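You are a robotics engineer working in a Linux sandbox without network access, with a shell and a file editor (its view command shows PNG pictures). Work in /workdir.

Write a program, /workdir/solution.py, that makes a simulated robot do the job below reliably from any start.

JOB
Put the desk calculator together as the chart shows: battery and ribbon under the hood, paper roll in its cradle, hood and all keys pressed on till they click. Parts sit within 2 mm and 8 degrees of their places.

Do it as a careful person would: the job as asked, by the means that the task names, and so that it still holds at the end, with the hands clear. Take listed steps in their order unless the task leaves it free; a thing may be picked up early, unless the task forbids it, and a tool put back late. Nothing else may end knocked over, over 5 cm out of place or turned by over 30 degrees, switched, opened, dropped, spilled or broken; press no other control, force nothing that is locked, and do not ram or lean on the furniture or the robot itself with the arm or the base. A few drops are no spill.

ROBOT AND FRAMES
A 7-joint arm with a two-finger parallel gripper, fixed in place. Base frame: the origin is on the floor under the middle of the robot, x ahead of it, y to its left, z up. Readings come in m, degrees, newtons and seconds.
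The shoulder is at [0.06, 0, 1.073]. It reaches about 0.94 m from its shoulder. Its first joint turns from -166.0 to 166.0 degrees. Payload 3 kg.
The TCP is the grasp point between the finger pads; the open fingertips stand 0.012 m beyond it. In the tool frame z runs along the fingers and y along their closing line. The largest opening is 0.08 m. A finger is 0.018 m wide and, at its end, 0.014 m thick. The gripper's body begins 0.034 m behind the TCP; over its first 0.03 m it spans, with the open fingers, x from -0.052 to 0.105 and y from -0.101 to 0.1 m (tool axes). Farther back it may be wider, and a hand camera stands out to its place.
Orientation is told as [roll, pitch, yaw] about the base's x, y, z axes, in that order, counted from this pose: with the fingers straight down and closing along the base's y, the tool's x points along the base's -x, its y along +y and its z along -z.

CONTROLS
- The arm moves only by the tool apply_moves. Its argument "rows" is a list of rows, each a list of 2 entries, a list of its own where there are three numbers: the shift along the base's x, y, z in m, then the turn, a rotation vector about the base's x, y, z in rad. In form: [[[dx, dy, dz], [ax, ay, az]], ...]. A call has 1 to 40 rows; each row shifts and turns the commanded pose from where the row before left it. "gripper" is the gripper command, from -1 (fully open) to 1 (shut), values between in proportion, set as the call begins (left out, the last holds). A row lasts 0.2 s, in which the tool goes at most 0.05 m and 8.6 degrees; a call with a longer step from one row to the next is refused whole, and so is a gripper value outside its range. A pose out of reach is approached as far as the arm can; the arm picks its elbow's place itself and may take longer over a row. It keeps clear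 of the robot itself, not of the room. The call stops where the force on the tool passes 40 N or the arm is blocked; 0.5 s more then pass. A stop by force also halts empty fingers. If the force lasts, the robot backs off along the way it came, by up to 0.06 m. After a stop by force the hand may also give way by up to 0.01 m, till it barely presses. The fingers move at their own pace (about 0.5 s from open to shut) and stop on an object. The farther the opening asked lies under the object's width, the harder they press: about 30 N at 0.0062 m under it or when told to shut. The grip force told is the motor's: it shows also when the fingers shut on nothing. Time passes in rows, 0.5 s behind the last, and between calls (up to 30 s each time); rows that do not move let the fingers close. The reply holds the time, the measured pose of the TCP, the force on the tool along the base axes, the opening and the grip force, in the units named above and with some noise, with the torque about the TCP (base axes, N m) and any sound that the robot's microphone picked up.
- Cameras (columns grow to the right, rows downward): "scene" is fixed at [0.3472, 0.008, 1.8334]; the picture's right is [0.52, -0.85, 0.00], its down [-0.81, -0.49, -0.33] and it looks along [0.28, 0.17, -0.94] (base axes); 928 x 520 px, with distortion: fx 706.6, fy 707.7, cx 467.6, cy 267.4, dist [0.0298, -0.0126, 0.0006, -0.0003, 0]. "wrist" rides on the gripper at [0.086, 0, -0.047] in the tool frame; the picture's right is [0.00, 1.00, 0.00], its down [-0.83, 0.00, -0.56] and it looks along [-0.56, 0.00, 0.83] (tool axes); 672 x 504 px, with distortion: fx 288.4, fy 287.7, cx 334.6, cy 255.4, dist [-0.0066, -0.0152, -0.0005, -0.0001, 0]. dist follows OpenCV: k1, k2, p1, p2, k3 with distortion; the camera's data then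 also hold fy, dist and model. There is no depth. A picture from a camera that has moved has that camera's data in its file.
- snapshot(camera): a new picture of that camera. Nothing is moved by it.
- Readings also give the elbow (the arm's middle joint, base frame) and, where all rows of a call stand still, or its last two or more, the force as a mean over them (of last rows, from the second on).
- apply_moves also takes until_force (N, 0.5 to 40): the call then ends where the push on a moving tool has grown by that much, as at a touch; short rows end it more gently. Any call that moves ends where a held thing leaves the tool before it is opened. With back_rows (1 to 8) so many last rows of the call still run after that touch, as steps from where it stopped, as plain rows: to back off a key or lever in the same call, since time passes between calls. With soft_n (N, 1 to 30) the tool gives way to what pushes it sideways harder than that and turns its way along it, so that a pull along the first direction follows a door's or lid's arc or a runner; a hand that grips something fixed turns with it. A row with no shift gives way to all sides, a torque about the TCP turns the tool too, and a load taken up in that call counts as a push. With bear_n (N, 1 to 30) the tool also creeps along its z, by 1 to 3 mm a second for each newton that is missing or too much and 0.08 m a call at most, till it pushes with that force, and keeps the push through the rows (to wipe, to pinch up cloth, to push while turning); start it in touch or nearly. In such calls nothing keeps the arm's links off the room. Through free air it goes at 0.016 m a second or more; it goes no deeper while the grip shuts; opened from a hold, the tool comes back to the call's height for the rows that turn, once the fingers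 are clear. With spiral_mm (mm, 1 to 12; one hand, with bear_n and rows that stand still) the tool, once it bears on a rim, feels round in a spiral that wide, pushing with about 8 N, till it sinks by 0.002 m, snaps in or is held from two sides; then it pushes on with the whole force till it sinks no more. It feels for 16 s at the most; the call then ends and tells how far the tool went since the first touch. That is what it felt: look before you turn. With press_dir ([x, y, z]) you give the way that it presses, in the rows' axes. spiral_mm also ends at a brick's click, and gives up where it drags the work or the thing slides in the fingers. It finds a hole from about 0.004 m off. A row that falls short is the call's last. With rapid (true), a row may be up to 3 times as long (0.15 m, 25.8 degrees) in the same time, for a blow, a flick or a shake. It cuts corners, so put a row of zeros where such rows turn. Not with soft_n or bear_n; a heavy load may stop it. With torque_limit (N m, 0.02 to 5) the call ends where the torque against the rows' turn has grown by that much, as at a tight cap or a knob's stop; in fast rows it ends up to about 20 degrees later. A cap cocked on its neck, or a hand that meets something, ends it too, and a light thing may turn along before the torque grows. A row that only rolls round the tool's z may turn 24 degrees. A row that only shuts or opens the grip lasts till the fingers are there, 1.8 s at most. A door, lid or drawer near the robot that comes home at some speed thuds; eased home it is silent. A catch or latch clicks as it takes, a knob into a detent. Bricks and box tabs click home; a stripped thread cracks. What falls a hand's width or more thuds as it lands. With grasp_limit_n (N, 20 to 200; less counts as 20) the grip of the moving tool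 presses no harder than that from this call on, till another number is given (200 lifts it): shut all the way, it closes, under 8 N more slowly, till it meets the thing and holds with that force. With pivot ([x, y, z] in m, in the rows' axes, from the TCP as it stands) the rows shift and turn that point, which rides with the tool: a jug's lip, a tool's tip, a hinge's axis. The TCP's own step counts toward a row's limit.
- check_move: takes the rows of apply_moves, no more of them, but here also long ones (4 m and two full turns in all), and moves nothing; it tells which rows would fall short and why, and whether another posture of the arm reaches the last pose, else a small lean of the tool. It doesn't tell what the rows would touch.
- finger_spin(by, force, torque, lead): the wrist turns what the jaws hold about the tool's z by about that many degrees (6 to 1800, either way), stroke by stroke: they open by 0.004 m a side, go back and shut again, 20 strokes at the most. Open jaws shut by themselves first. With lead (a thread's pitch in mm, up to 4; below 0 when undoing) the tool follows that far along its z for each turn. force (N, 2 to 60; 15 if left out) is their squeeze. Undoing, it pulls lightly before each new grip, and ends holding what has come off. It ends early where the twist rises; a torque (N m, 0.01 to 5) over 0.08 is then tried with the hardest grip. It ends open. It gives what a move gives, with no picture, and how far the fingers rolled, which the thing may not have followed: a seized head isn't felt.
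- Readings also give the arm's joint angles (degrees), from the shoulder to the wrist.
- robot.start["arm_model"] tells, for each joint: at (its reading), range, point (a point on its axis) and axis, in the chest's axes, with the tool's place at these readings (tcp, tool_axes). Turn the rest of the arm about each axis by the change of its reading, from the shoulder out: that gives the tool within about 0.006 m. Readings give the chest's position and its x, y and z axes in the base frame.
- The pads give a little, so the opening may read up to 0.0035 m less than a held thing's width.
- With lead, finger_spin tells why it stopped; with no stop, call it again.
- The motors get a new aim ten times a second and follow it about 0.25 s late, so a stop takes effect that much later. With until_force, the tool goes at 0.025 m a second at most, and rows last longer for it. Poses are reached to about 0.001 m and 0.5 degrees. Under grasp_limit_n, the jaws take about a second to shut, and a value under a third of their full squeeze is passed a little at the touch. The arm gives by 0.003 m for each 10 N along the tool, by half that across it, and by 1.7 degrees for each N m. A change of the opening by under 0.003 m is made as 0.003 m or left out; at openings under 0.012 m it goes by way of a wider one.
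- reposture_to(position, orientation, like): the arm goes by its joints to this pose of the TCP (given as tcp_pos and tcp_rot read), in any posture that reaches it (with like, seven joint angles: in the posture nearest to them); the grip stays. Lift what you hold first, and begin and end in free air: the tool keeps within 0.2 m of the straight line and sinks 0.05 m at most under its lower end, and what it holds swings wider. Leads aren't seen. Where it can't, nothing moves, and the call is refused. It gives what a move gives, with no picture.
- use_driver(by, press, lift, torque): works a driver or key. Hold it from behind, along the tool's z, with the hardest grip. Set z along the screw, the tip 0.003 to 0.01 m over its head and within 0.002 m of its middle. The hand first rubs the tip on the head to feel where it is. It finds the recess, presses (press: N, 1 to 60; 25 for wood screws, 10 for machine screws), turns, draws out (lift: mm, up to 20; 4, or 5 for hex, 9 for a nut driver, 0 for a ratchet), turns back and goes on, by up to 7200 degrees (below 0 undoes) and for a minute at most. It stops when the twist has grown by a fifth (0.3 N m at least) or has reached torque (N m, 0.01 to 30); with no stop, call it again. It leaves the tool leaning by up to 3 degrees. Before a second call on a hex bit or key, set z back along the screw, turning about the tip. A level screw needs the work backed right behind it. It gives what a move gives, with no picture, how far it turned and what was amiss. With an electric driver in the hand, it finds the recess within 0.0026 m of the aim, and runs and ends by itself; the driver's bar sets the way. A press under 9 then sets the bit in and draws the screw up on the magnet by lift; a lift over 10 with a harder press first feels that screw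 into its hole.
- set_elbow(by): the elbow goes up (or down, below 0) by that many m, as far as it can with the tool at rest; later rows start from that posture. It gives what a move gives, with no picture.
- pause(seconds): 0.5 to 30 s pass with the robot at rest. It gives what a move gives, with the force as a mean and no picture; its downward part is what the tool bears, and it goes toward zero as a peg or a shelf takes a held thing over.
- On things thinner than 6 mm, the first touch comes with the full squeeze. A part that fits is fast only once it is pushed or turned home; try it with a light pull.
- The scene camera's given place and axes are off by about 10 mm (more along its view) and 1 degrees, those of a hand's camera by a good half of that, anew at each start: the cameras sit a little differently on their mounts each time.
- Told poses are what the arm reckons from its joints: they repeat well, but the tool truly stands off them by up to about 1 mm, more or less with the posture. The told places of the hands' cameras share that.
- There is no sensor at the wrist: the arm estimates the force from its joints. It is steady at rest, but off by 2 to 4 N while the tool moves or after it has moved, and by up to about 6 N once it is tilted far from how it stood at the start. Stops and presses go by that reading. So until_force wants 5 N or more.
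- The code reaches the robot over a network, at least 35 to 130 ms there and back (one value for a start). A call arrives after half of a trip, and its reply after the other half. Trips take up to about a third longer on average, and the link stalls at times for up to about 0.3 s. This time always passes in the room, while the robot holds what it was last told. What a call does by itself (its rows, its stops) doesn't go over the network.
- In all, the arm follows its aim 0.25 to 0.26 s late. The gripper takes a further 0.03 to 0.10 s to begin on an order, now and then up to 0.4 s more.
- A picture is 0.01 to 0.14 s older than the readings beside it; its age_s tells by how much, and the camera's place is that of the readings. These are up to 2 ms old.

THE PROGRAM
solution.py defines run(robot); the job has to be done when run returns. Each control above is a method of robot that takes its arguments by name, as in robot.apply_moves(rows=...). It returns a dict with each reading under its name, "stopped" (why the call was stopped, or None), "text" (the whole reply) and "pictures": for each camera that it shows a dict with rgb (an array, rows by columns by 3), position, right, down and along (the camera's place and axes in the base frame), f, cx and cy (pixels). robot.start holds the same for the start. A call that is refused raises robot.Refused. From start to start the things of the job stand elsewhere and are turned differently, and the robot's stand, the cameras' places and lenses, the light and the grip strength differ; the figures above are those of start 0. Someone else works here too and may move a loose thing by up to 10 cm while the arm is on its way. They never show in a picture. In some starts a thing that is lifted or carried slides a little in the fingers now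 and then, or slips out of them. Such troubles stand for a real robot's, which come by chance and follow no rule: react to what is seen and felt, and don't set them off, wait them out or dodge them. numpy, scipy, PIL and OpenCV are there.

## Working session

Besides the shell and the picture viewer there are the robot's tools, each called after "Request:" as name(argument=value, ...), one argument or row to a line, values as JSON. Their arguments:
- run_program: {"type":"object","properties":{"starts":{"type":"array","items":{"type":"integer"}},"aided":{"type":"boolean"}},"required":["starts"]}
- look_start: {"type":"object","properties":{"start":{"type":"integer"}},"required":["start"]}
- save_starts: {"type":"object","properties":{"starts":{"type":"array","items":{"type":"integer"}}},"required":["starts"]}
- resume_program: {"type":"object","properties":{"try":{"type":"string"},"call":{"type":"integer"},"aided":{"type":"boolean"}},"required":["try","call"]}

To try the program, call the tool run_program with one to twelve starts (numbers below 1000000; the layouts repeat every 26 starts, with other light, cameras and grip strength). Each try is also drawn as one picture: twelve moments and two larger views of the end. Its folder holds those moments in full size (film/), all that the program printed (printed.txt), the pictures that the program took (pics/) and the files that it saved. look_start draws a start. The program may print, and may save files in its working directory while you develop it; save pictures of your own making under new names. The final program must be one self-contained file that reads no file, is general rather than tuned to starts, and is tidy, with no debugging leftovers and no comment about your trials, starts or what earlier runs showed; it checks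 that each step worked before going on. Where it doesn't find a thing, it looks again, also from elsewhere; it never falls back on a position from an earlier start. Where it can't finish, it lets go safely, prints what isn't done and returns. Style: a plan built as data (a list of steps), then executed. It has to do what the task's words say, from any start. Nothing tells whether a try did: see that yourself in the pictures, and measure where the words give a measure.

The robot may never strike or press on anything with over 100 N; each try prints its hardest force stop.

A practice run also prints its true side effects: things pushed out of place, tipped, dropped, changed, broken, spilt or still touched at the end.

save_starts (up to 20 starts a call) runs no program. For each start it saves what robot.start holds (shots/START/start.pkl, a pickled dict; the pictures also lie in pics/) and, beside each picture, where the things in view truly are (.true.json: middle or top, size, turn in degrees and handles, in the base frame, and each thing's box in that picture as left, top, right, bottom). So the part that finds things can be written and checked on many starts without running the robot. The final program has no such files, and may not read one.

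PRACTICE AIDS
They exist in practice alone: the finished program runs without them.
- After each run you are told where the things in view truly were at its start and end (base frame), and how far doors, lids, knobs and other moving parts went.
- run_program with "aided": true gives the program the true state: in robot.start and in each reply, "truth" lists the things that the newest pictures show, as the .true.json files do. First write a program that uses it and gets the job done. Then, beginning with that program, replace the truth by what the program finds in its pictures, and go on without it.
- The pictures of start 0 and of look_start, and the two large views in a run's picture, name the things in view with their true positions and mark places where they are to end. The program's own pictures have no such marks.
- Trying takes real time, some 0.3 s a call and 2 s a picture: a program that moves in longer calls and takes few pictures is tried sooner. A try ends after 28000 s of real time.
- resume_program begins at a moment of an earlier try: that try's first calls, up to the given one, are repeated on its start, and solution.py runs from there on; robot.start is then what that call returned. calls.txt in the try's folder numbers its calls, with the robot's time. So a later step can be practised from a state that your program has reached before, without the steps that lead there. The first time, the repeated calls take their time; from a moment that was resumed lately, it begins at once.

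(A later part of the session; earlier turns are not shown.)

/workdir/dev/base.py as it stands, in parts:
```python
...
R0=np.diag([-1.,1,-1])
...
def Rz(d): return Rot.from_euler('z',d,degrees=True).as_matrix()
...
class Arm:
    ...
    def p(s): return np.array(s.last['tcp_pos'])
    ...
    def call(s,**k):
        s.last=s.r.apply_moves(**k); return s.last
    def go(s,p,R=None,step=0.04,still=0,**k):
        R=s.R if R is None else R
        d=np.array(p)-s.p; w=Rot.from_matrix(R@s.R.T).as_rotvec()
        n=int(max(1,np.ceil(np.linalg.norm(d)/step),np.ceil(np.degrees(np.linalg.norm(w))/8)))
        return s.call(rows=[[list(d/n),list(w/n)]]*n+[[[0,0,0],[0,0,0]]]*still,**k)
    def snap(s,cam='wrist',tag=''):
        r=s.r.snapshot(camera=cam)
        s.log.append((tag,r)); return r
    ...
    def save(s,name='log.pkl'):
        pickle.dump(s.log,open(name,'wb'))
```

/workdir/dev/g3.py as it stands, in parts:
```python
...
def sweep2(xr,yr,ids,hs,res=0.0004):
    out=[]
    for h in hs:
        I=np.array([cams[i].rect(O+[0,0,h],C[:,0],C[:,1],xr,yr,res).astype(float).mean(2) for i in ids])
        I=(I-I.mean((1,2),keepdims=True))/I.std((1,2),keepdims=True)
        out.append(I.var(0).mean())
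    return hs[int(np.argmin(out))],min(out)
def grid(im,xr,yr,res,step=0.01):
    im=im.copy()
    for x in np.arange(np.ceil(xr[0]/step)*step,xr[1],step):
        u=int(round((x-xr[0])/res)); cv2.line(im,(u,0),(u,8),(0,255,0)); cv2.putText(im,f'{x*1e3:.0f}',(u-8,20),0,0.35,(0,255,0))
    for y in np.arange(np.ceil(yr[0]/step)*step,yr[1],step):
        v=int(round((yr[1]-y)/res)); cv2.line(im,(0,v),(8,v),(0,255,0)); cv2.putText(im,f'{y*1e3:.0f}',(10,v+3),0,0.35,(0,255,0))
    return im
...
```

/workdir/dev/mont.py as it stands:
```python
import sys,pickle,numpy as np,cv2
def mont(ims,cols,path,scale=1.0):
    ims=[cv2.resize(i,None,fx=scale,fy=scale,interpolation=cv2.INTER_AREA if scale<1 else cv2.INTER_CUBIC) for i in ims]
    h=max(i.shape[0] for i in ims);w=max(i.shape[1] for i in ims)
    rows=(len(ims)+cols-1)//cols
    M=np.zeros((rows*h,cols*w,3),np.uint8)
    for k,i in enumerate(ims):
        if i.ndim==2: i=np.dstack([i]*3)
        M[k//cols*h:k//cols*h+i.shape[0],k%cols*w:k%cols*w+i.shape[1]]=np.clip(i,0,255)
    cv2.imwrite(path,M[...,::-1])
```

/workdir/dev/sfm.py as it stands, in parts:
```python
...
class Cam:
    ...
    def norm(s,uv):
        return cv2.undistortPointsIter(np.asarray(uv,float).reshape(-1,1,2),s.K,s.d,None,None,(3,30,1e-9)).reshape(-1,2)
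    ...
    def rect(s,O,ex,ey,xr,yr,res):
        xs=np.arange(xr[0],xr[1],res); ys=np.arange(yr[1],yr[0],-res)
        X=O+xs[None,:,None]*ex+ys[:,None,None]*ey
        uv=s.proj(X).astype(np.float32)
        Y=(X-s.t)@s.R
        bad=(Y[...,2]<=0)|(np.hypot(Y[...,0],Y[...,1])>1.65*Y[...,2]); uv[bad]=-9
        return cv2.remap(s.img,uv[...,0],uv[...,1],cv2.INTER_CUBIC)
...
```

View /tmp/a.png

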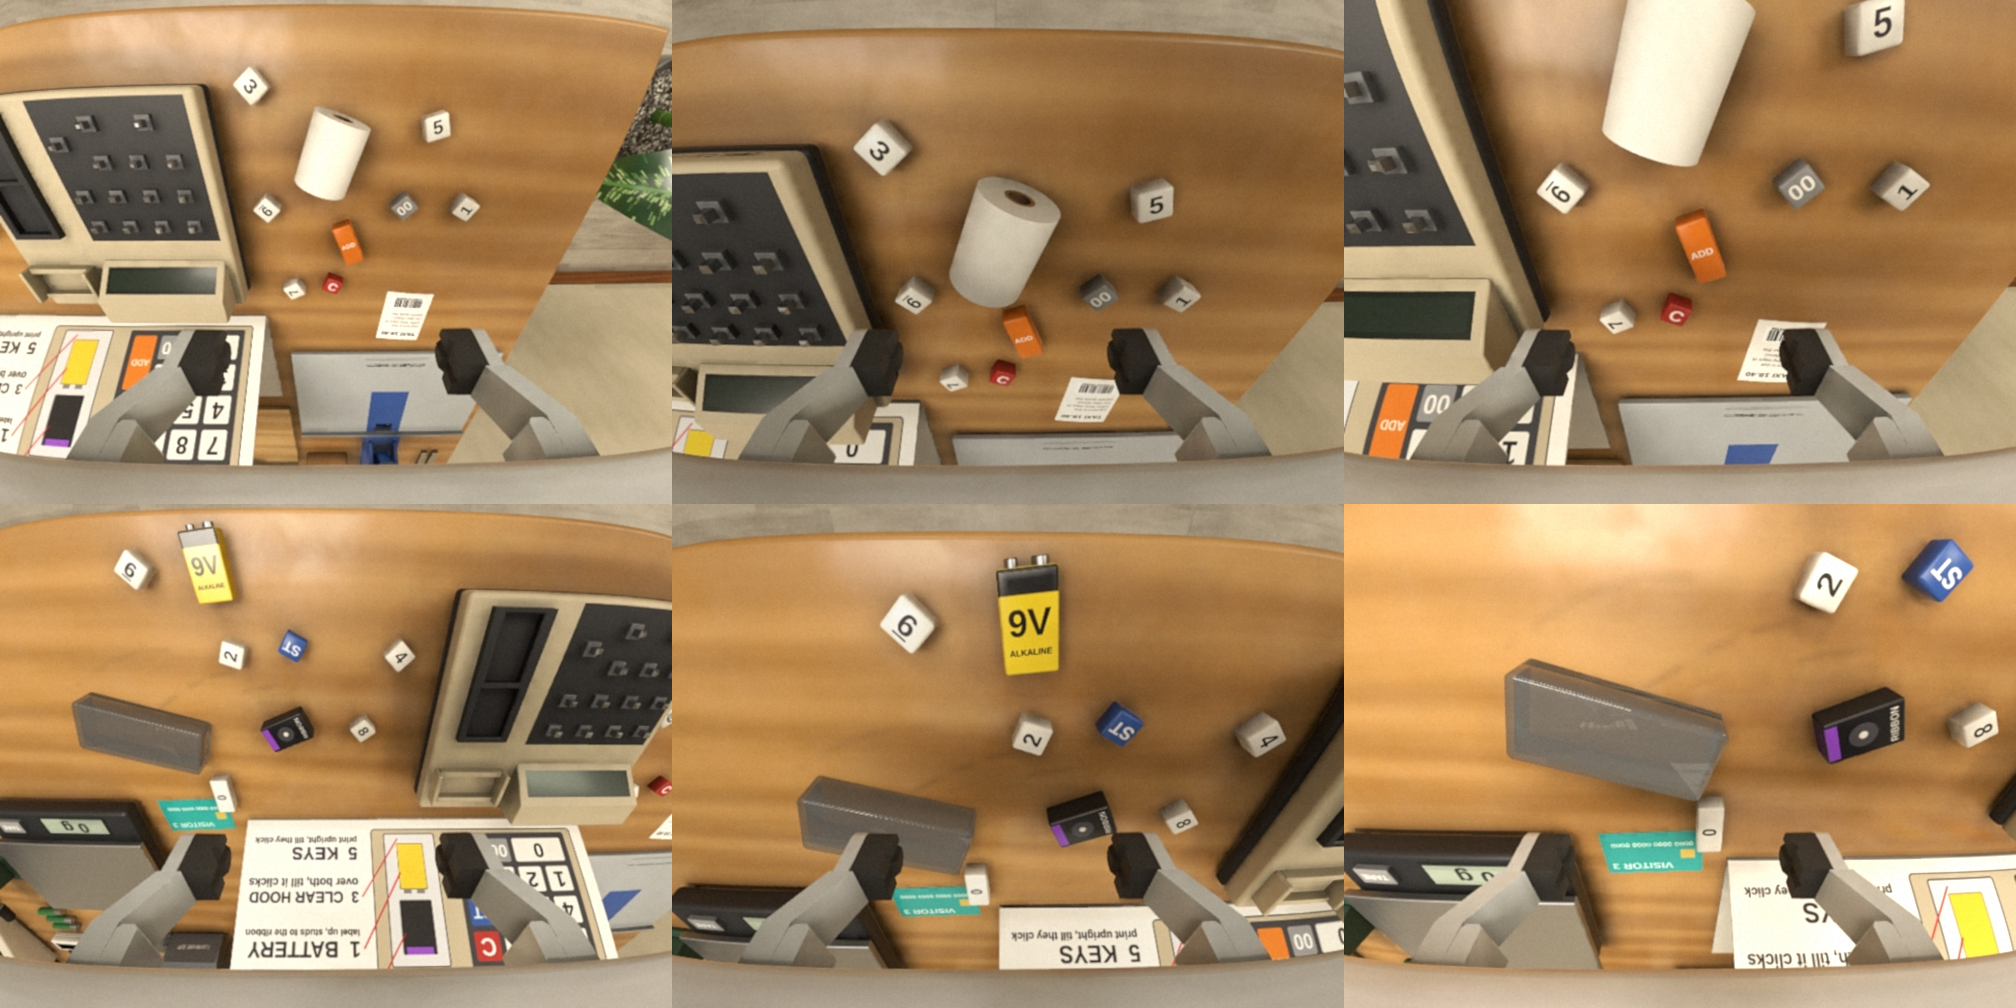

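```bash
cd /workdir; cat >> dev/base.py <<'E'
    def fine(s,p,R,tol=0.00015,n=3,**k):
        s.go(p,R,**k)
        for _ in range(n):
            e=np.linalg.norm(p-s.p); a=np.degrees(np.linalg.norm(Rot.from_matrix(R@s.R.T).as_rotvec()))
            s.errs.append((round(e*1e3,2),round(a,2)))
            if e<tol and a<0.15: break
            s.go(p,R)
    errs=[]
    def grip(s,w,**k):
        return s.call(rows=[[[0,0,0],[0,0,0]]],gripper=float(np.clip(1-2*w/0.08,-1,1)),**k)
    def brief(s,tag=''):
        r=s.last
        extra=[l for l in r['text'].split('\n') if l.split(':')[0] not in ('time_s','tcp_pos','tcp_rot','force','moment','width','grip_force','joint angles','elbow','chest position','chest axes',"joints allow a turn about the tool's z of")]
        print(tag,np.round((s.p-s.O)@s.C*1e3,1),r['tcp_rot'],'F',r['force'],'w',r['width'],r['grip_force'],extra)
E
cat > dev/e2.py <<'E'
def run(robot):
    a=Arm(robot)
    T={t['name'].split()[0]:t for t in robot.start['truth']}
    yaw=-45; C=Rz(yaw); O=np.array([0.474,0.318,0.78])+C@[0.00018,0,0]; a.O=O;a.C=C
    def W(x,y,z): return O+C@np.array([x,y,z])
    Z=np.array([0,0,1.])
    def pick(name,rel,zt,w):
        t=T[name]; p=np.array([*t['centre'][:2],0.78+zt]); R=Rz(t['yaw']+rel)@R0
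        a.go(np.r_[a.p[:2],0.92]); a.go(np.r_[p[:2],0.92],R,gripper=1-2*w/0.08); a.fine(p+0.02*Z,R); a.snap(tag='pre'); a.fine(p,R); a.brief('at'); a.snap(tag='at')
        a.grip(0); a.brief('shut'); a.snap(tag='shut'); a.go(p+0.1*Z,R); a.brief('lift'); a.snap(tag='held')
    pick('four',0,0.014+0.012-0.005,0.035)
    R=Rz(yaw)@R0
    a.go(W(-0.081,-0.025,0.1),R); a.fine(W(-0.081,-0.025,0.078),R); a.brief('over'); a.snap(tag='over')
    for i in range(20):
        a.call(rows=[[[0,0,-0.001],[0,0,0]],[[0,0,0],[0,0,0]],[[0,0,0],[0,0,0]]]); a.brief('dn')
        if i%4==3: a.snap(tag='dn')
        if a.last['force'][2]>25: break
    a.grip(0.026); a.brief('open'); a.snap(tag='open')
    a.go(W(-0.081,-0.025,0.1),R); a.snap(tag='after')
    print([t for t in a.log[-1][1]['truth'] if t['name'].startswith('four')])
    print(a.errs)
    a.save()
E
cat dev/base.py dev/e2.py > solution.py
```

```text
(no output)
```

Request:
run_program(
  starts=[9],
  aided=true,
)

```text
start 9: the program ran to its end; ended at 46 s after 51 calls; force stops 0; side effects: none; picture: runs/005_start9/film.png
truly, at the start (base frame, m): desk calculator middle [0.474, 0.318, 0.813], turned -45.0 degrees; block battery middle [0.596, 0.031, 0.789], turned 141.0 degrees; ribbon cassette middle [0.661, 0.161, 0.789], turned -111.0 degrees; calculator paper roll middle [0.296, 0.421, 0.802], turned 26.0 degrees; seven keycap middle [0.437, 0.501, 0.787], turned -107.0 degrees; eight keycap middle [0.608, 0.212, 0.787], turned 84.0 degrees; nine keycap middle [0.378, 0.416, 0.787], turned -1.0 degrees; clear keycap middle [0.401, 0.527, 0.787], turned 109.0 degrees; four keycap middle [0.538, 0.181, 0.787], turned 90.0 degrees; five keycap middle [0.222, 0.468, 0.787], turned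 152.0 degrees; six keycap middle [0.639, -0.007, 0.787], turned 89.0 degrees; subtotal keycap middle [0.597, 0.112, 0.787], turned -75.0 degrees; one keycap middle [0.244, 0.549, 0.787], turned -165.0 degrees; two keycap middle [0.638, 0.081, 0.787], turned -155.0 degrees; three keycap middle [0.305, 0.345, 0.787], turned 84.0 degrees; add keycap middle [0.351, 0.5, 0.787], turned 155.0 degrees
truly, at the end (base frame, m): desk calculator middle [0.474, 0.318, 0.813], turned -45.0 degrees; block battery middle [0.596, 0.031, 0.789], turned 141.0 degrees; ribbon cassette middle [0.661, 0.161, 0.789], turned -111.0 degrees; calculator paper roll middle [0.296, 0.421, 0.802], turned 26.0 degrees; seven keycap middle [0.437, 0.501, 0.787], turned -107.0 degrees; eight keycap middle [0.608, 0.212, 0.787], turned 84.0 degrees; nine keycap middle [0.378, 0.416, 0.787], turned -1.0 degrees; clear keycap middle [0.401, 0.527, 0.787], turned 109.0 degrees; four keycap middle [0.4, 0.357, 0.829], turned -45.0 degrees; five keycap middle [0.222, 0.468, 0.787], turned 152.0 degrees; subtotal keycap middle [0.597, 0.112, 0.787], turned -75.0 degrees; one keycap middle [0.244, 0.549, 0.787], turned -165.0 degrees; two keycap middle [0.638, 0.081, 0.787], turned -155.0 degrees; three keycap middle [0.305, 0.345, 0.787], turned 84.0 degrees; add keycap middle [0.351, 0.5, 0.787], turned 155.0 degrees; zero keycap middle [0.779, 0.164, 0.788], turned -133.0 degrees
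5]']
dn [-80.5 -24.   74.5] [-0.2, 0.1, -45.0] F [-0.7, 1.8, 0.0] w 0.0178 36.3 ['mean force: [-0.72, 1.87, 0.13]']
dn [-80.6 -23.8  73.5] [-0.2, 0.1, -45.0] F [-0.5, 1.7, 0.5] w 0.0178 35.9 ['mean force: [-0.29, 1.75, 0.31]']
dn [-80.5 -23.9  72.6] [-0.2, 0.1, -45.0] F [-0.4, 1.7, 0.9] w 0.0178 35.6 ['mean force: [-0.18, 1.61, 0.66]']
dn [-80.9 -24.3  71.1] [-0.2, 0.1, -45.0] F [-0.6, 1.6, 0.8] w 0.0178 35.3 ['mean force: [-0.48, 1.57, 0.64]']
dn [-81.  -24.3  70.1] [-0.2, 0.1, -45.0] F [-0.6, 1.6, 0.6] w 0.0178 35.3 ['mean force: [-0.6, 1.71, 0.58]']
dn [-80.9 -24.3  69.2] [-0.2, 0.1, -45.0] F [-0.6, 2.0, 1.1] w 0.0178 35.7 ['mean force: [-0.51, 1.96, 0.92]']
dn [-80.6 -24.3  68.3] [-0.2, 0.1, -45.0] F [-0.4, 1.3, 0.7] w 0.0178 36.0 ['mean force: [-0.48, 1.15, 1.16]']
dn [-80.6 -24.4  68.1] [-0.2, 0.1, -45.0] F [-0.6, 0.3, 2.9] w 0.0178 35.7 ['mean force: [-0.8, 0.56, 2.88]']
dn [-80.4 -24.6  67.9] [-0.2, 0.1, -45.0] F [-1.1, -0.3, 5.0] w 0.0178 36.3 ['mean force: [-1.27, -0.22, 5.37]']
dn [-80.4 -24.7  65.7] [-0.2, 0.1, -45.0] F [-0.4, 0.4, -0.3] w 0.0178 35.2 ['mean force: [-0.45, 0.46, -0.18]']
dn [-80.4 -24.5  64.9] [-0.2, 0.1, -45.0] F [-0.7, 1.2, 0.4] w 0.0178 36.4 ['mean force: [-0.76, 1.23, 0.5]']
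dn [-80.4 -24.6  63.9] [-0.2, 0.1, -45.0] F [-0.4, 1.1, 0.6] w 0.0178 35.7 ['mean force: [-0.47, 1.16, 0.51]']
dn [-80.4 -24.6  63.5] [-0.2, 0.1, -45.0] F [-0.8, 0.9, 2.1] w 0.0178 35.7 ['mean force: [-1.02, 0.61, 2.04]']
dn [-80.4 -24.6  63.5] [-0.1, 0.1, -45.0] F [-1.6, 0.1, 5.4] w 0.0178 36.3 ['mean force: [-1.6, -0.02, 5.27]']
dn [-80.4 -24.6  63.4] [-0.1, 0.1, -45.0] F [-2.2, -0.6, 7.8] w 0.0178 35.8 ['mean force: [-2.25, -0.74, 7.68]']
dn [-80.5 -24.6  63.3] [-0.1, 0.1, -45.0] F [-2.9, -1.5, 10.0] w 0.0178 35.1 ['mean force: [-2.85, -1.34, 10.02]']
dn [-80.5 -24.6  63.3] [-0.1, 0.1, -45.0] F [-3.6, -1.9, 12.3] w 0.0178 35.7 ['mean force: [-3.48, -2.03, 12.42]']
open [-80.5 -24.7  63.4] [-0.2, 0.1, -45.0] F [-0.6, 0.9, 0.5] w 0.0259 0.1 ['mean force: [-0.71, 1.07, 0.77]']
[{'name': 'four keycap', 'centre': [0.4, 0.357, 0.829], 'size': [0.019, 0.019, 0.014], 'yaw': -45.0, 'tilt': 0, 'foot_top_z': [0.822, 0.836]}]
[(np.float64(0.86), np.float64(0.33)), (np.float64(0.71), np.float64(0.24)), (np.float64(0.4), np.float64(0.17)), (np.float64(1.05), np.float64(0.46)), (np.float64(0.32), np.float64(0.33)), (np.float64(0.78), np.float64(0.24)), (np.float64(1.09), np.float64(0.17)), (np.float64(1.03), np.float64(0.57)), (np.float64(1.21), np.float64(0.37))]
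```

```bash
cd /workdir; head -9 runs/005_start9/printed.txt; python3 -c "
import sys; sys.path.insert(0,'dev')
from mont import *
L=pickle.load(open('runs/005_start9/log.pkl','rb'))
ims=[r['pictures']['wrist']['rgb'][230:480,185:485] for t,r in L]
print([t for t,r in L])
mont(ims,4,'/tmp/a.png',1.6)
"
```

```text
at [141.9 -52.   21.4] [0.1, 0.2, 90.1] F [-0.4, 0.7, -0.5] w 0.0352 0.1 []
shut [141.8 -51.9  21.4] [0.1, 0.2, 90.1] F [-0.6, 0.8, -0.4] w 0.0178 36.0 ['mean force: [-0.5, 0.72, -0.49]']
lift [141.5 -52.4 120.9] [-0.1, -0.4, 90.1] F [-1.4, 1.6, -0.9] w 0.0178 36.1 []
over [-80.7 -24.1  77.9] [-0.2, 0.1, -44.9] F [-0.4, 1.3, 0.1] w 0.0178 35.9 []
dn [-80.7 -24.1  77.9] [-0.2, 0.1, -45.0] F [-0.4, 1.2, 0.1] w 0.0178 35.7 ['mean force: [-0.42, 1.21, 0.13]']
dn [-80.6 -24.2  76.6] [-0.2, 0.1, -45.0] F [-0.4, 1.1, 0.4] w 0.0178 36.0 ['mean force: [-0.45, 0.9, 0.56]']
dn [-80.6 -23.9  75.3] [-0.2, 0.1, -45.0] F [-0.6, 1.2, 0.7] w 0.0178 36.2 ['mean force: [-0.54, 1.24, 0.55]']
dn [-80.5 -24.   74.5] [-0.2, 0.1, -45.0] F [-0.7, 1.8, 0.0] w 0.0178 36.3 ['mean force: [-0.72, 1.87, 0.13]']
dn [-80.6 -23.8  73.5] [-0.2, 0.1, -45.0] F [-0.5, 1.7, 0.5] w 0.0178 35.9 ['mean force: [-0.29, 1.75, 0.31]']
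['pre', 'at', 'shut', 'held', 'over', 'dn', 'dn', 'dn', 'dn', 'dn', 'open', 'after']
```

View /tmp/a.png

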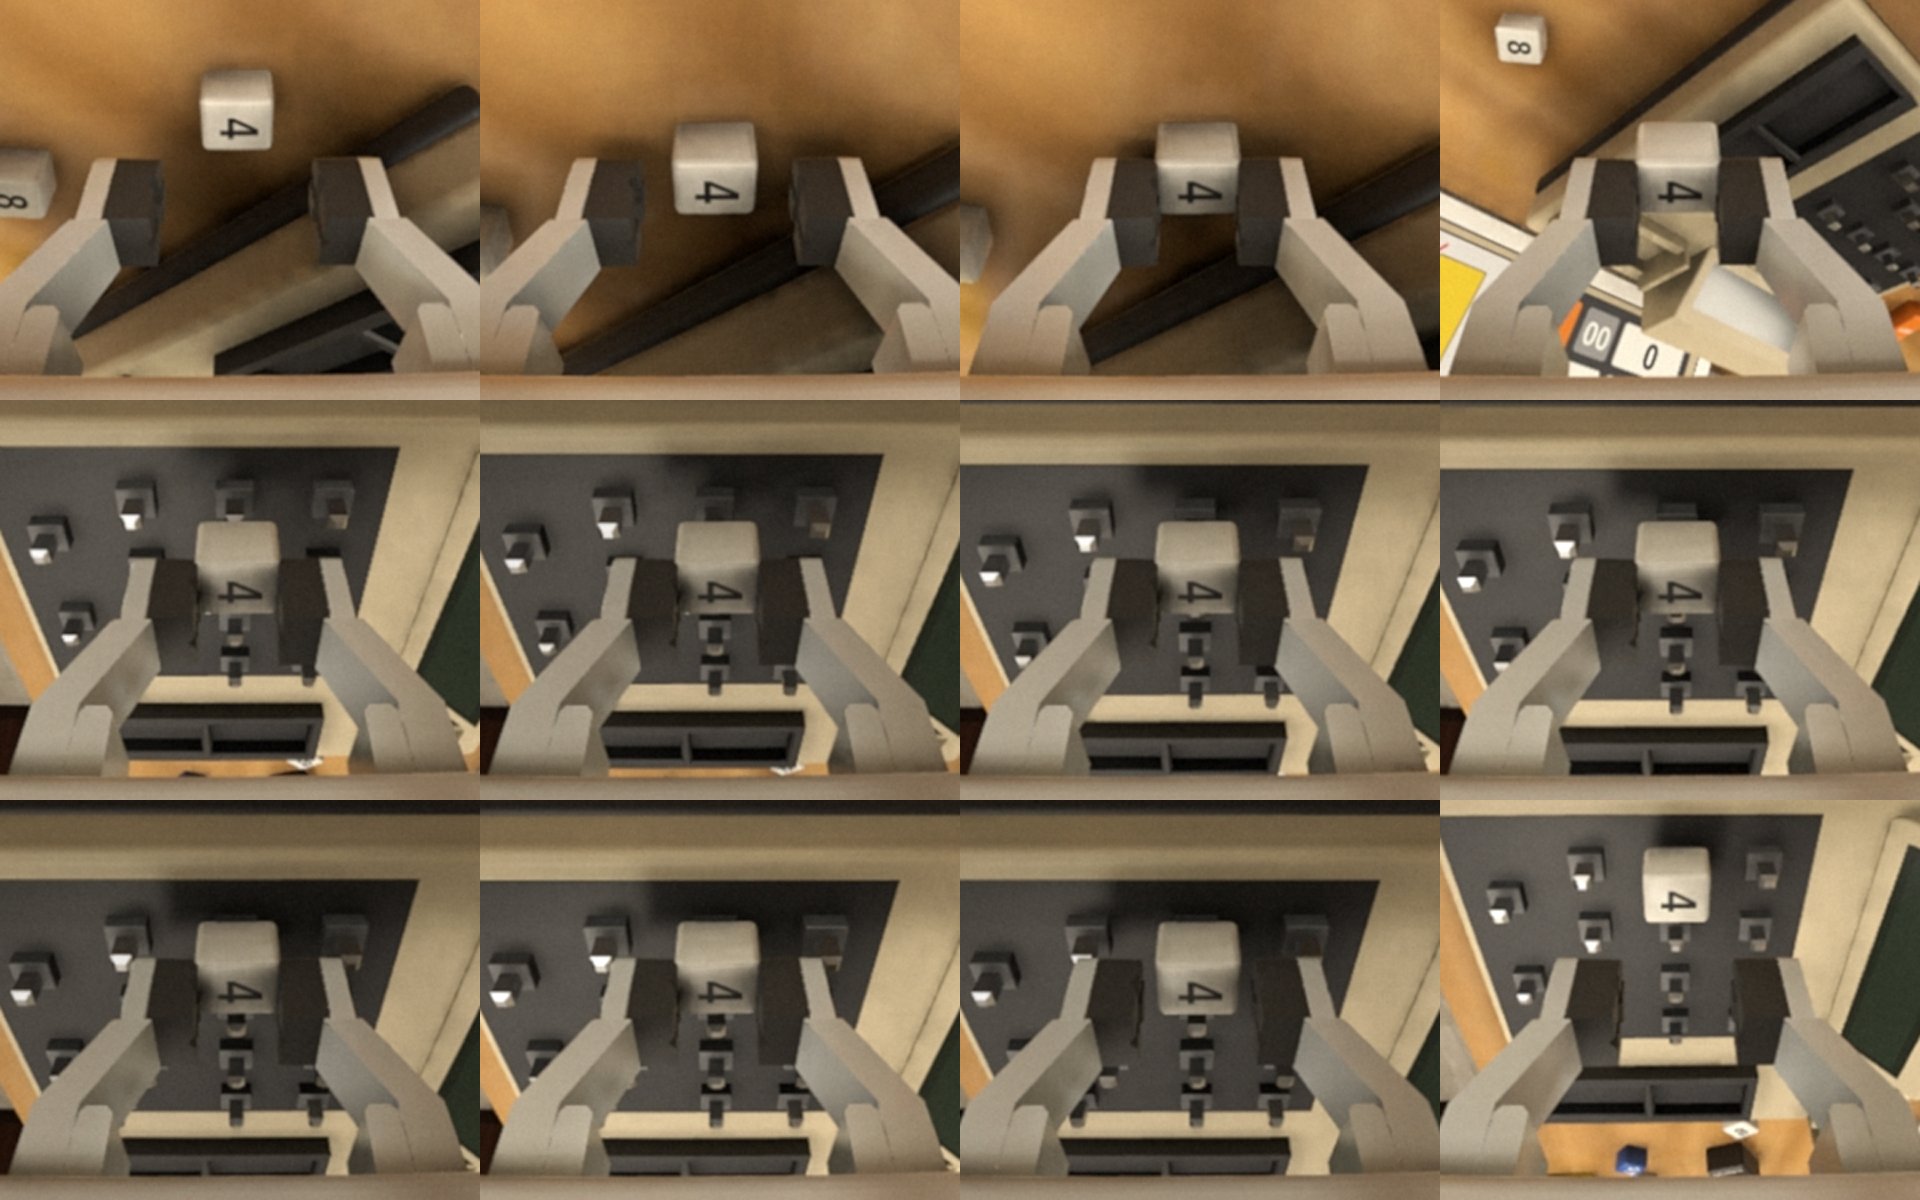

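```bash
cd /workdir; grep -n "" runs/005_start9/calls.txt | tail -8; cat > dev/e3.py <<'E'
def run(robot):
    a=Arm(robot)
    yaw=-45; C=Rz(yaw); O=np.array([0.474,0.318,0.78])+C@[0.00018,0,0]; a.O=O;a.C=C
    def W(x,y,z): return O+C@np.array([x,y,z])
    Z=np.array([0,0,1.]); ZR=[[0,0,0],[0,0,0]]
    a.last=robot.pause(seconds=0.5)
    R=Rz(yaw)@R0
    a.grip(0); a.go(W(-0.081,-0.025,0.072),R); a.brief('above')
    for i in range(12):
        a.call(rows=[[[0,0,-0.0015],[0,0,0]],ZR,ZR]); a.brief('dn')
        if a.last['force'][2]>33: break
    a.go(W(-0.081,-0.025,0.1),R); r=a.snap(tag='after')
    print([t for t in r['truth'] if t['name'].startswith('four')])
    out=open('small.txt','w')
    def pr(tag,tgt):
        print(tag,np.round((a.p-tgt)*1e3,1),np.round(np.degrees(Rot.from_matrix(a.R@R.T).as_rotvec()),1),a.last['joint angles'],file=out)
    for tgt in (W(0,0,0.15),W(0.2,0,0.1),W(-0.1,-0.1,0.1)):
        a.go(tgt,R); pr('go',tgt)
        a.last=robot.pause(seconds=1); pr('pause',tgt)
        for ax in (0,1):
            for s in (1,-1):
                for i in range(6):
                    d=np.zeros(3); d[ax]=s*0.0004
                    a.call(rows=[[list(d),[0,0,0]]]); pr(f'step{ax}{s}',tgt)
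    out.close()
    a.save()
E
cat dev/base.py dev/e3.py > solution.py
```

```text
44:44 41.2 s apply_moves
45:45 42.3 s apply_moves
46:46 43.5 s apply_moves
47:47 43.5 s snapshot
48:48 44.9 s apply_moves
49:49 45.0 s snapshot
50:50 45.7 s apply_moves
51:51 45.8 s snapshot
```

Request:
resume_program(
  try="005_start9",
  call=50,
  aided=true,
)

```text
start 9: the program ran to its end; ended at 126 s after 95 calls; force stops 0; side effects: none; picture: runs/006_start9/film.png
truly, at the start (base frame, m): desk calculator middle [0.474, 0.318, 0.813], turned -45.0 degrees; block battery middle [0.596, 0.031, 0.789], turned 141.0 degrees; ribbon cassette middle [0.661, 0.161, 0.789], turned -111.0 degrees; calculator paper roll middle [0.296, 0.421, 0.802], turned 26.0 degrees; seven keycap middle [0.437, 0.501, 0.787], turned -107.0 degrees; eight keycap middle [0.608, 0.212, 0.787], turned 84.0 degrees; nine keycap middle [0.378, 0.416, 0.787], turned -1.0 degrees; clear keycap middle [0.401, 0.527, 0.787], turned 109.0 degrees; four keycap middle [0.538, 0.181, 0.787], turned 90.0 degrees; five keycap middle [0.222, 0.468, 0.787], turned 152.0 degrees; six keycap middle [0.639, -0.007, 0.787], turned 89.0 degrees; subtotal keycap middle [0.597, 0.112, 0.787], turned -75.0 degrees; one keycap middle [0.244, 0.549, 0.787], turned -165.0 degrees; two keycap middle [0.638, 0.081, 0.787], turned -155.0 degrees; three keycap middle [0.305, 0.345, 0.787], turned 84.0 degrees; add keycap middle [0.351, 0.5, 0.787], turned 155.0 degrees
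truly, at the end (base frame, m): desk calculator middle [0.474, 0.318, 0.813], turned -45.0 degrees; block battery middle [0.596, 0.031, 0.789], turned 141.0 degrees; ribbon cassette middle [0.661, 0.161, 0.789], turned -111.0 degrees; calculator paper roll middle [0.296, 0.421, 0.802], turned 26.0 degrees; seven keycap middle [0.437, 0.501, 0.787], turned -107.0 degrees; eight keycap middle [0.608, 0.212, 0.787], turned 84.0 degrees; nine keycap middle [0.378, 0.416, 0.787], turned -1.0 degrees; clear keycap middle [0.401, 0.527, 0.787], turned 109.0 degrees; four keycap middle [0.4, 0.357, 0.828], turned -45.0 degrees; five keycap middle [0.222, 0.468, 0.787], turned 152.0 degrees; six keycap middle [0.639, -0.007, 0.787], turned 89.0 degrees; subtotal keycap middle [0.597, 0.112, 0.787], turned -75.0 degrees; one keycap middle [0.244, 0.549, 0.787], turned -165.0 degrees; two keycap middle [0.638, 0.081, 0.787], turned -155.0 degrees; three keycap middle [0.305, 0.345, 0.787], turned 84.0 degrees; add keycap middle [0.351, 0.5, 0.787], turned 155.0 degrees
above [-81.5 -24.5  72.3] [-0.3, 0.1, -45.0] F [-0.4, 1.1, -0.1] w 0.0 28.2 []
dn [-81.1 -25.   70.9] [-0.3, 0.1, -45.0] F [-1.1, 0.6, -0.5] w 0.0 27.9 ['mean force: [-0.84, 0.62, -0.48]']
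dn [-81.4 -25.   68.7] [-0.3, 0.1, -45.0] F [-1.5, 0.6, -0.4] w 0.0 28.5 ['mean force: [-1.42, 0.49, -0.08]']
dn [-81.4 -24.9  68.4] [-0.2, 0.1, -45.0] F [-1.2, 1.1, 1.9] w 0.0 27.9 ['mean force: [-1.39, 0.9, 1.84]']
dn [-81.4 -24.9  68.3] [-0.2, 0.1, -45.0] F [-1.9, 0.6, 4.9] w 0.0 28.2 ['mean force: [-1.97, 0.37, 4.84]']
dn [-81.3 -24.8  68.2] [-0.2, 0.1, -45.0] F [-3.2, -0.9, 9.4] w 0.0 27.9 ['mean force: [-3.23, -0.95, 9.54]']
dn [-81.2 -24.6  68.1] [-0.2, 0.1, -45.0] F [-3.9, -1.4, 11.8] w 0.0 28.4 ['mean force: [-3.82, -1.58, 11.93]']
dn [-81.1 -25.1  67.3] [-0.2, 0.1, -45.0] F [-4.5, -2.5, 13.8] w 0.0 28.3 ['mean force: [-4.71, -2.59, 13.68]', 'heard: snap']
dn [-81.1 -25.1  67.3] [-0.2, 0.1, -45.0] F [-5.5, -3.0, 17.3] w 0.0 28.4 ['mean force: [-5.51, -3.01, 17.08]']
dn [-81.1 -25.1  67.2] [-0.1, 0.1, -45.0] F [-6.9, -4.4, 21.8] w 0.0 27.8 ['mean force: [-6.75, -4.3, 21.79]']
dn [-81.1 -25.1  67.2] [-0.1, 0.1, -45.0] F [-7.6, -4.9, 24.4] w 0.0 27.9 ['mean force: [-7.41, -4.98, 24.32]']
dn [-81.1 -25.   67.2] [-0.1, 0.1, -45.0] F [-8.5, -6.1, 29.1] w 0.0 28.0 ['mean force: [-8.69, -6.35, 29.02]']
dn [-81.1 -25.   67.2] [-0.1, 0.1, -45.0] F [-9.2, -7.0, 31.4] w 0.0 28.1 ['mean force: [-9.26, -7.02, 31.47]']
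[{'name': 'four keycap', 'centre': [0.4, 0.357, 0.828], 'size': [0.019, 0.019, 0.014], 'yaw': -45.0, 'tilt': 0, 'foot_top_z': [0.821, 0.835]}]
```

```bash
cd /workdir; head -52 runs/006_start9/small.txt
```

```text
go [-0.2  0.   0.2] [-0.1 -0.1  0.2] [42.0, 7.3, -4.4, 132.2, 0.5, 40.5, 82.0]
pause [-0.3  0.1 -0.2] [-0.2 -0.2  0.1] [42.0, 7.3, -4.4, 132.3, 0.4, 40.3, 82.3]
step01 [-0.3  0.1 -0.2] [-0.2 -0.2  0.1] [42.0, 7.3, -4.4, 132.3, 0.4, 40.3, 82.3]
step01 [ 1.   0.9 -0.2] [-0.2 -0.2  0.1] [42.0, 7.5, -4.4, 132.0, 0.4, 40.4, 82.2]
step01 [ 0.9  0.9 -0.2] [-0.2 -0.2  0.1] [42.0, 7.5, -4.4, 132.0, 0.4, 40.4, 82.2]
step01 [ 2.   0.6 -0.1] [-0.2 -0.2  0.1] [42.0, 7.6, -4.5, 131.9, 0.4, 40.4, 82.1]
step01 [ 1.9  0.6 -0.2] [-0.2 -0.2  0.1] [42.0, 7.6, -4.5, 131.9, 0.4, 40.4, 82.1]
step01 [ 1.9  0.6 -0.2] [-0.2 -0.2  0.1] [42.0, 7.6, -4.5, 131.9, 0.4, 40.4, 82.1]
step0-1 [ 1.9  0.6 -0.2] [-0.2 -0.2  0.1] [42.0, 7.6, -4.5, 131.9, 0.4, 40.4, 82.1]
step0-1 [ 1.9  0.6 -0.2] [-0.2 -0.2  0.1] [42.0, 7.6, -4.5, 131.9, 0.4, 40.4, 82.1]
step0-1 [ 1.9  0.6 -0.2] [-0.2 -0.2  0.1] [42.0, 7.6, -4.5, 131.9, 0.4, 40.4, 82.1]
step0-1 [ 0.8  0.5 -0.1] [-0.2 -0.2  0.1] [42.0, 7.5, -4.4, 132.0, 0.4, 40.4, 82.2]
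step0-1 [ 0.8  0.5 -0.1] [-0.2 -0.2  0.1] [42.0, 7.5, -4.4, 132.0, 0.4, 40.4, 82.2]
step0-1 [-0.4  0.1 -0.2] [-0.2 -0.2  0.1] [42.0, 7.3, -4.4, 132.3, 0.3, 40.3, 82.3]
step11 [-0.1  1.1 -0.1] [-0.2 -0.2  0.1] [42.1, 7.5, -4.4, 132.1, 0.4, 40.4, 82.4]
step11 [-0.2  1.  -0.1] [-0.2 -0.2  0.1] [42.0, 7.5, -4.4, 132.2, 0.4, 40.4, 82.4]
step11 [-0.2  1.  -0.1] [-0.2 -0.2  0.1] [42.0, 7.5, -4.4, 132.2, 0.4, 40.4, 82.4]
step11 [ 0.3  2.  -0.2] [-0.2 -0.2  0.1] [42.1, 7.6, -4.3, 132.0, 0.4, 40.4, 82.4]
step11 [ 0.3  1.9 -0.3] [-0.2 -0.2  0.1] [42.1, 7.6, -4.3, 132.0, 0.4, 40.4, 82.4]
step11 [ 0.5  2.9 -0.1] [-0.2 -0.2  0.1] [42.1, 7.7, -4.3, 131.8, 0.4, 40.5, 82.5]
step1-1 [ 0.1  1.9 -0.2] [-0.2 -0.2  0.1] [42.1, 7.6, -4.3, 132.0, 0.4, 40.4, 82.4]
step1-1 [ 0.2  2.  -0.1] [-0.2 -0.2  0.1] [42.1, 7.6, -4.3, 132.0, 0.4, 40.4, 82.4]
step1-1 [ 0.2  2.  -0.1] [-0.2 -0.2  0.1] [42.1, 7.6, -4.3, 132.0, 0.4, 40.4, 82.4]
step1-1 [-0.1  1.2 -0.2] [-0.2 -0.2  0.1] [42.0, 7.5, -4.4, 132.2, 0.4, 40.3, 82.3]
step1-1 [-0.   1.3 -0.1] [-0.2 -0.2  0.1] [42.0, 7.5, -4.4, 132.2, 0.3, 40.4, 82.4]
step1-1 [-0.   1.3 -0.1] [-0.2 -0.2  0.1] [42.0, 7.5, -4.4, 132.2, 0.4, 40.4, 82.4]
go [-0.  -1.1  0. ] [ 0.2  0.1 -0.2] [26.9, 21.7, -9.5, 120.2, 6.0, 38.5, 58.5]
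pause [-0.1 -1.4 -0.1] [ 0.1 -0.  -0.2] [27.0, 21.6, -9.6, 120.4, 5.9, 38.4, 58.7]
step01 [-0.  -1.4 -0.1] [ 0.1 -0.  -0.2] [27.0, 21.6, -9.6, 120.4, 5.9, 38.4, 58.7]
step01 [ 1.2 -1.8  0.1] [ 0.1 -0.  -0.2] [26.9, 21.7, -9.6, 120.2, 5.9, 38.4, 58.6]
step01 [ 1.2 -1.7  0.1] [ 0.1 -0.  -0.2] [26.9, 21.7, -9.6, 120.2, 5.9, 38.4, 58.6]
step01 [ 2.1 -1.1  0.2] [ 0.1 -0.  -0.2] [26.9, 21.9, -9.6, 120.0, 5.9, 38.5, 58.6]
step01 [ 2.1 -1.2  0.3] [ 0.1 -0.  -0.2] [26.9, 21.8, -9.6, 120.0, 5.9, 38.5, 58.6]
step01 [ 3.  -1.4  0.4] [ 0.1 -0.  -0.2] [26.9, 21.9, -9.6, 119.8, 5.9, 38.6, 58.6]
step0-1 [ 2.6 -1.1  0.5] [ 0.1 -0.  -0.2] [26.9, 21.9, -9.6, 119.9, 5.9, 38.6, 58.6]
step0-1 [ 1.8 -0.9  0.5] [ 0.1 -0.1 -0.2] [27.0, 21.8, -9.6, 120.0, 5.9, 38.5, 58.6]
step0-1 [ 1.9 -1.1  0.4] [ 0.1 -0.  -0.2] [26.9, 21.8, -9.6, 120.0, 5.9, 38.5, 58.6]
step0-1 [ 0.8 -0.9  0.3] [ 0.1 -0.  -0.2] [27.0, 21.7, -9.6, 120.2, 5.9, 38.4, 58.7]
step0-1 [ 0.9 -1.   0.3] [ 0.1 -0.  -0.2] [27.0, 21.7, -9.6, 120.2, 5.9, 38.4, 58.7]
step0-1 [ 0.9 -1.   0.2] [ 0.1 -0.  -0.2] [27.0, 21.7, -9.6, 120.2, 5.9, 38.4, 58.7]
step11 [-0.2 -0.5  0.5] [ 0.1 -0.  -0.2] [27.1, 21.6, -9.6, 120.4, 5.8, 38.4, 58.8]
step11 [-0.2 -0.6  0.4] [ 0.1 -0.  -0.2] [27.0, 21.6, -9.6, 120.4, 5.8, 38.4, 58.8]
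step11 [0.1 0.3 0.4] [ 0.1 -0.  -0.2] [27.1, 21.7, -9.5, 120.2, 5.8, 38.4, 58.9]
step11 [0.2 0.2 0.4] [ 0.1 -0.  -0.2] [27.1, 21.7, -9.5, 120.2, 5.8, 38.4, 58.9]
step11 [0.2 0.3 0.4] [ 0.1 -0.  -0.2] [27.1, 21.7, -9.5, 120.2, 5.8, 38.4, 58.9]
step11 [0.2 1.6 0.1] [ 0.1 -0.  -0.2] [27.2, 21.8, -9.5, 120.1, 5.8, 38.5, 58.9]
step1-1 [0.3 1.5 0.1] [ 0.1 -0.  -0.2] [27.2, 21.8, -9.5, 120.1, 5.8, 38.5, 58.9]
step1-1 [0.2 0.1 0. ] [ 0.1 -0.  -0.2] [27.1, 21.7, -9.5, 120.3, 5.8, 38.4, 58.9]
step1-1 [0.2 0.2 0. ] [ 0.1 -0.  -0.2] [27.1, 21.7, -9.5, 120.3, 5.8, 38.4, 58.9]
step1-1 [0.1 0.2 0. ] [ 0.1 -0.  -0.2] [27.1, 21.7, -9.5, 120.3, 5.8, 38.4, 58.9]
step1-1 [-0.  -0.6  0.2] [ 0.1 -0.  -0.2] [27.0, 21.6, -9.6, 120.4, 5.8, 38.3, 58.8]
step1-1 [-0.1 -0.6  0.2] [ 0.1 -0.  -0.2] [27.0, 21.6, -9.6, 120.4, 5.8, 38.3, 58.8]
```

```bash
cd /workdir; python3 -c "
import pickle
seen={}
for f in ('004','005','006'):
  for t,r in pickle.load(open(f'runs/{f}_start9/log.pkl','rb')):
    for x in r['truth']: seen.setdefault(x['name'],x)
for k in list(seen)[16:]: print(seen[k])
"
cat > dev/g6.py <<'E'
import sys; sys.path.insert(0,'dev')
from g4 import *
ims=[]
xr=(0.24,0.42);yr=(-0.02,0.14)
for i,h in [(23,0.0),(25,0.0),(26,0.0),(27,0.0),(23,0.02),(25,0.02),(26,0.02),(27,0.02)]:
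    ims.append(grid((cams[i].rect(W((0,0,h)),C[:,0],C[:,1],xr,yr,0.0004)),xr,yr,0.0004,0.02))
mont(ims,4,'/tmp/a.png')
E
python3 dev/g6.py
```

```text
(no output)
```

View /tmp/a.png

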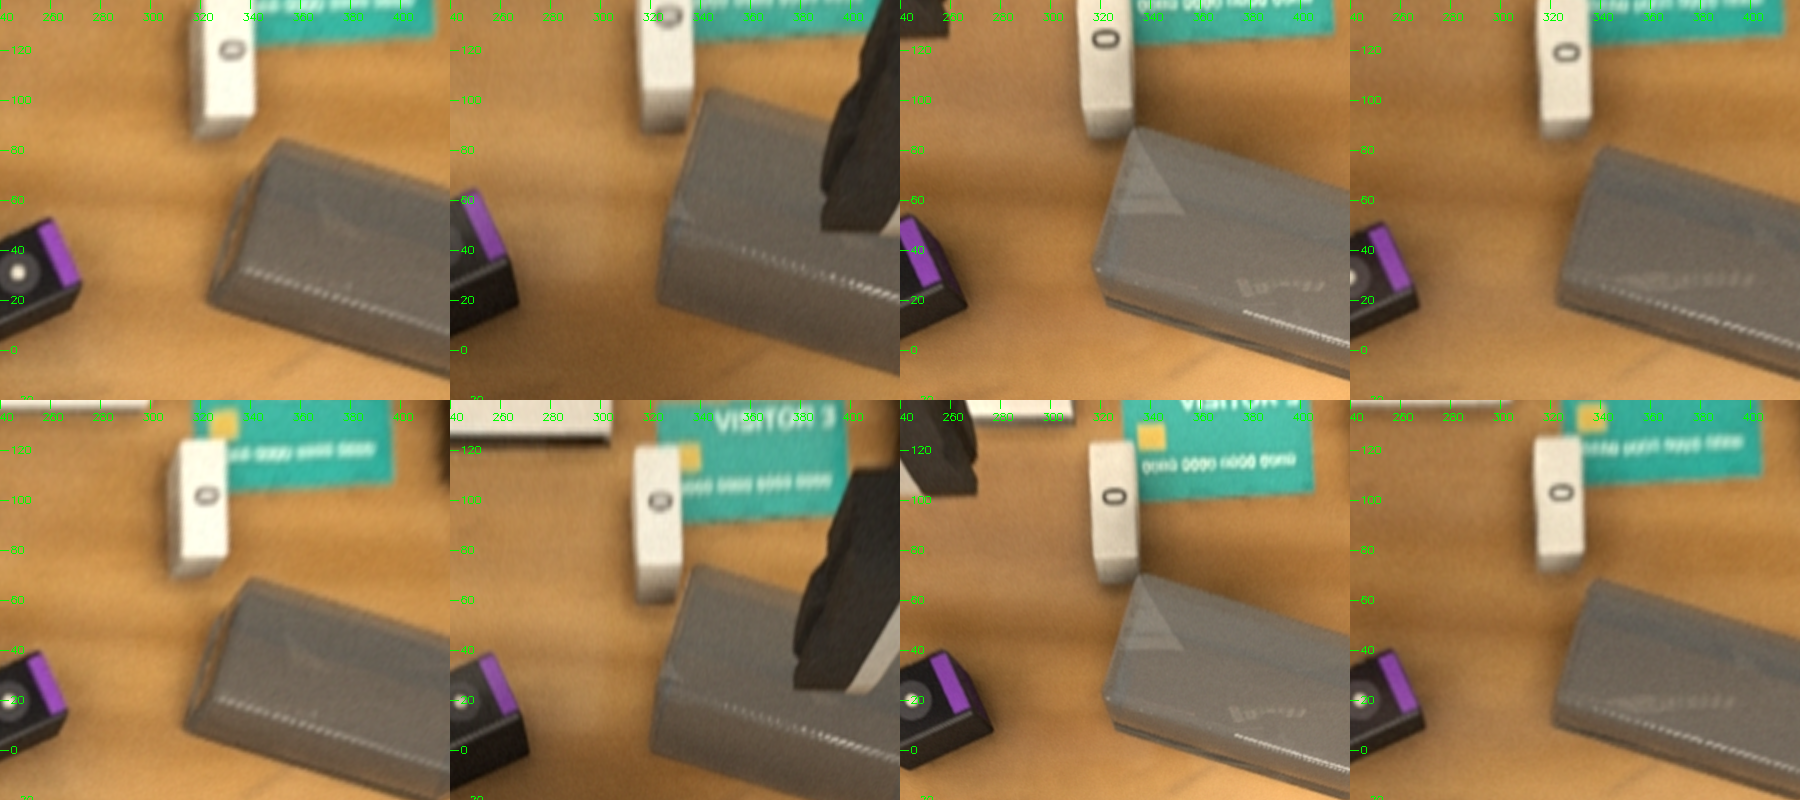

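```bash
cd /workdir; cat > dev/g7.py <<'E'
import sys; sys.path.insert(0,'dev')
from g4 import *
from scipy.optimize import minimize
def chart(p,c,xr,yr,res):
    y0,lean,yaw=p; Cc=C@Rot.from_euler('z',yaw,degrees=True).as_matrix()
    up=Cc@np.array([0,np.cos(np.radians(lean)),np.sin(np.radians(lean))])
    return c.rect(W((0,y0*1e-3,0)),Cc[:,0],up,xr,yr,res)
def cost(p):
    tot=0
    for ids,xr,yr in [((23,27,5),(0.19,0.24),(0.01,0.06)),((0,19,22),(-0.07,-0.04),(0.04,0.10)),((23,27),(0.16,0.26),(0.01,0.05))]:
        ids=[i for i in ids if i!=5]
        I=np.array([cv2.GaussianBlur(chart(p,cams[i],xr,yr,0.001).astype(float).mean(2),(0,0),1.5) for i in ids])
        I=(I-I.mean((1,2),keepdims=True))/(I.std((1,2),keepdims=True)+1e-6); tot+=I.var(0).mean()
    return tot
best=min(((cost((y,l,0)),y,l) for y in range(105,150,3) for l in range(45,80,4))); print(best)
r=minimize(cost,[best[1],best[2],0],method='Nelder-Mead',options=dict(initial_simplex=np.array([best[1],best[2],0])+np.r_[np.zeros((1,3)),np.eye(3)*2])); print(r.x,r.fun)
sc=Cam(L[-1][1]['pictures']['scene'])
xr=(-0.15,0.33);yr=(-0.03,0.35)
ims=[grid(chart(r.x,c,xr,yr,0.0008),xr,yr,0.0008,0.05) for c in (sc,cams[0],cams[23])]
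mont(ims,3,'/tmp/a.png')
def sw(xr,yr,ids): print(sweep2(xr,yr,ids,np.arange(0,0.08,0.001),0.001))
sw((0.44,0.52),(0.13,0.16),(23,27)); sw((0.44,0.52),(0.17,0.20),(23,27))
E
python3 dev/g7.py; python3 -c "
from PIL import Image
W=Image.new('RGB',(1800,500))
for k,(s,b) in enumerate([(10,(560,0,800,200)),(20,(490,20,730,220)),(14,(10,0,250,200))]):
    W.paste(Image.open(f'/workdir/shots/{s}/pics/000_scene.png').crop(b).resize((600,500),Image.LANCZOS),(600*k,0))
a=Image.open('/tmp/a.png'); V=Image.new('RGB',(1800,500+a.size[1])); V.paste(a,(0,0)); V.paste(W,(0,a.size[1])); V.save('/tmp/a.png')"
```

```text
(np.float64(0.40869590016450175), 105, 45)
[75.91735388 13.22448779  6.97948182] 0.12372326272807836
(np.float64(0.028), np.float64(0.010979898394514206))
(np.float64(0.016), np.float64(0.10049815337863209))
```

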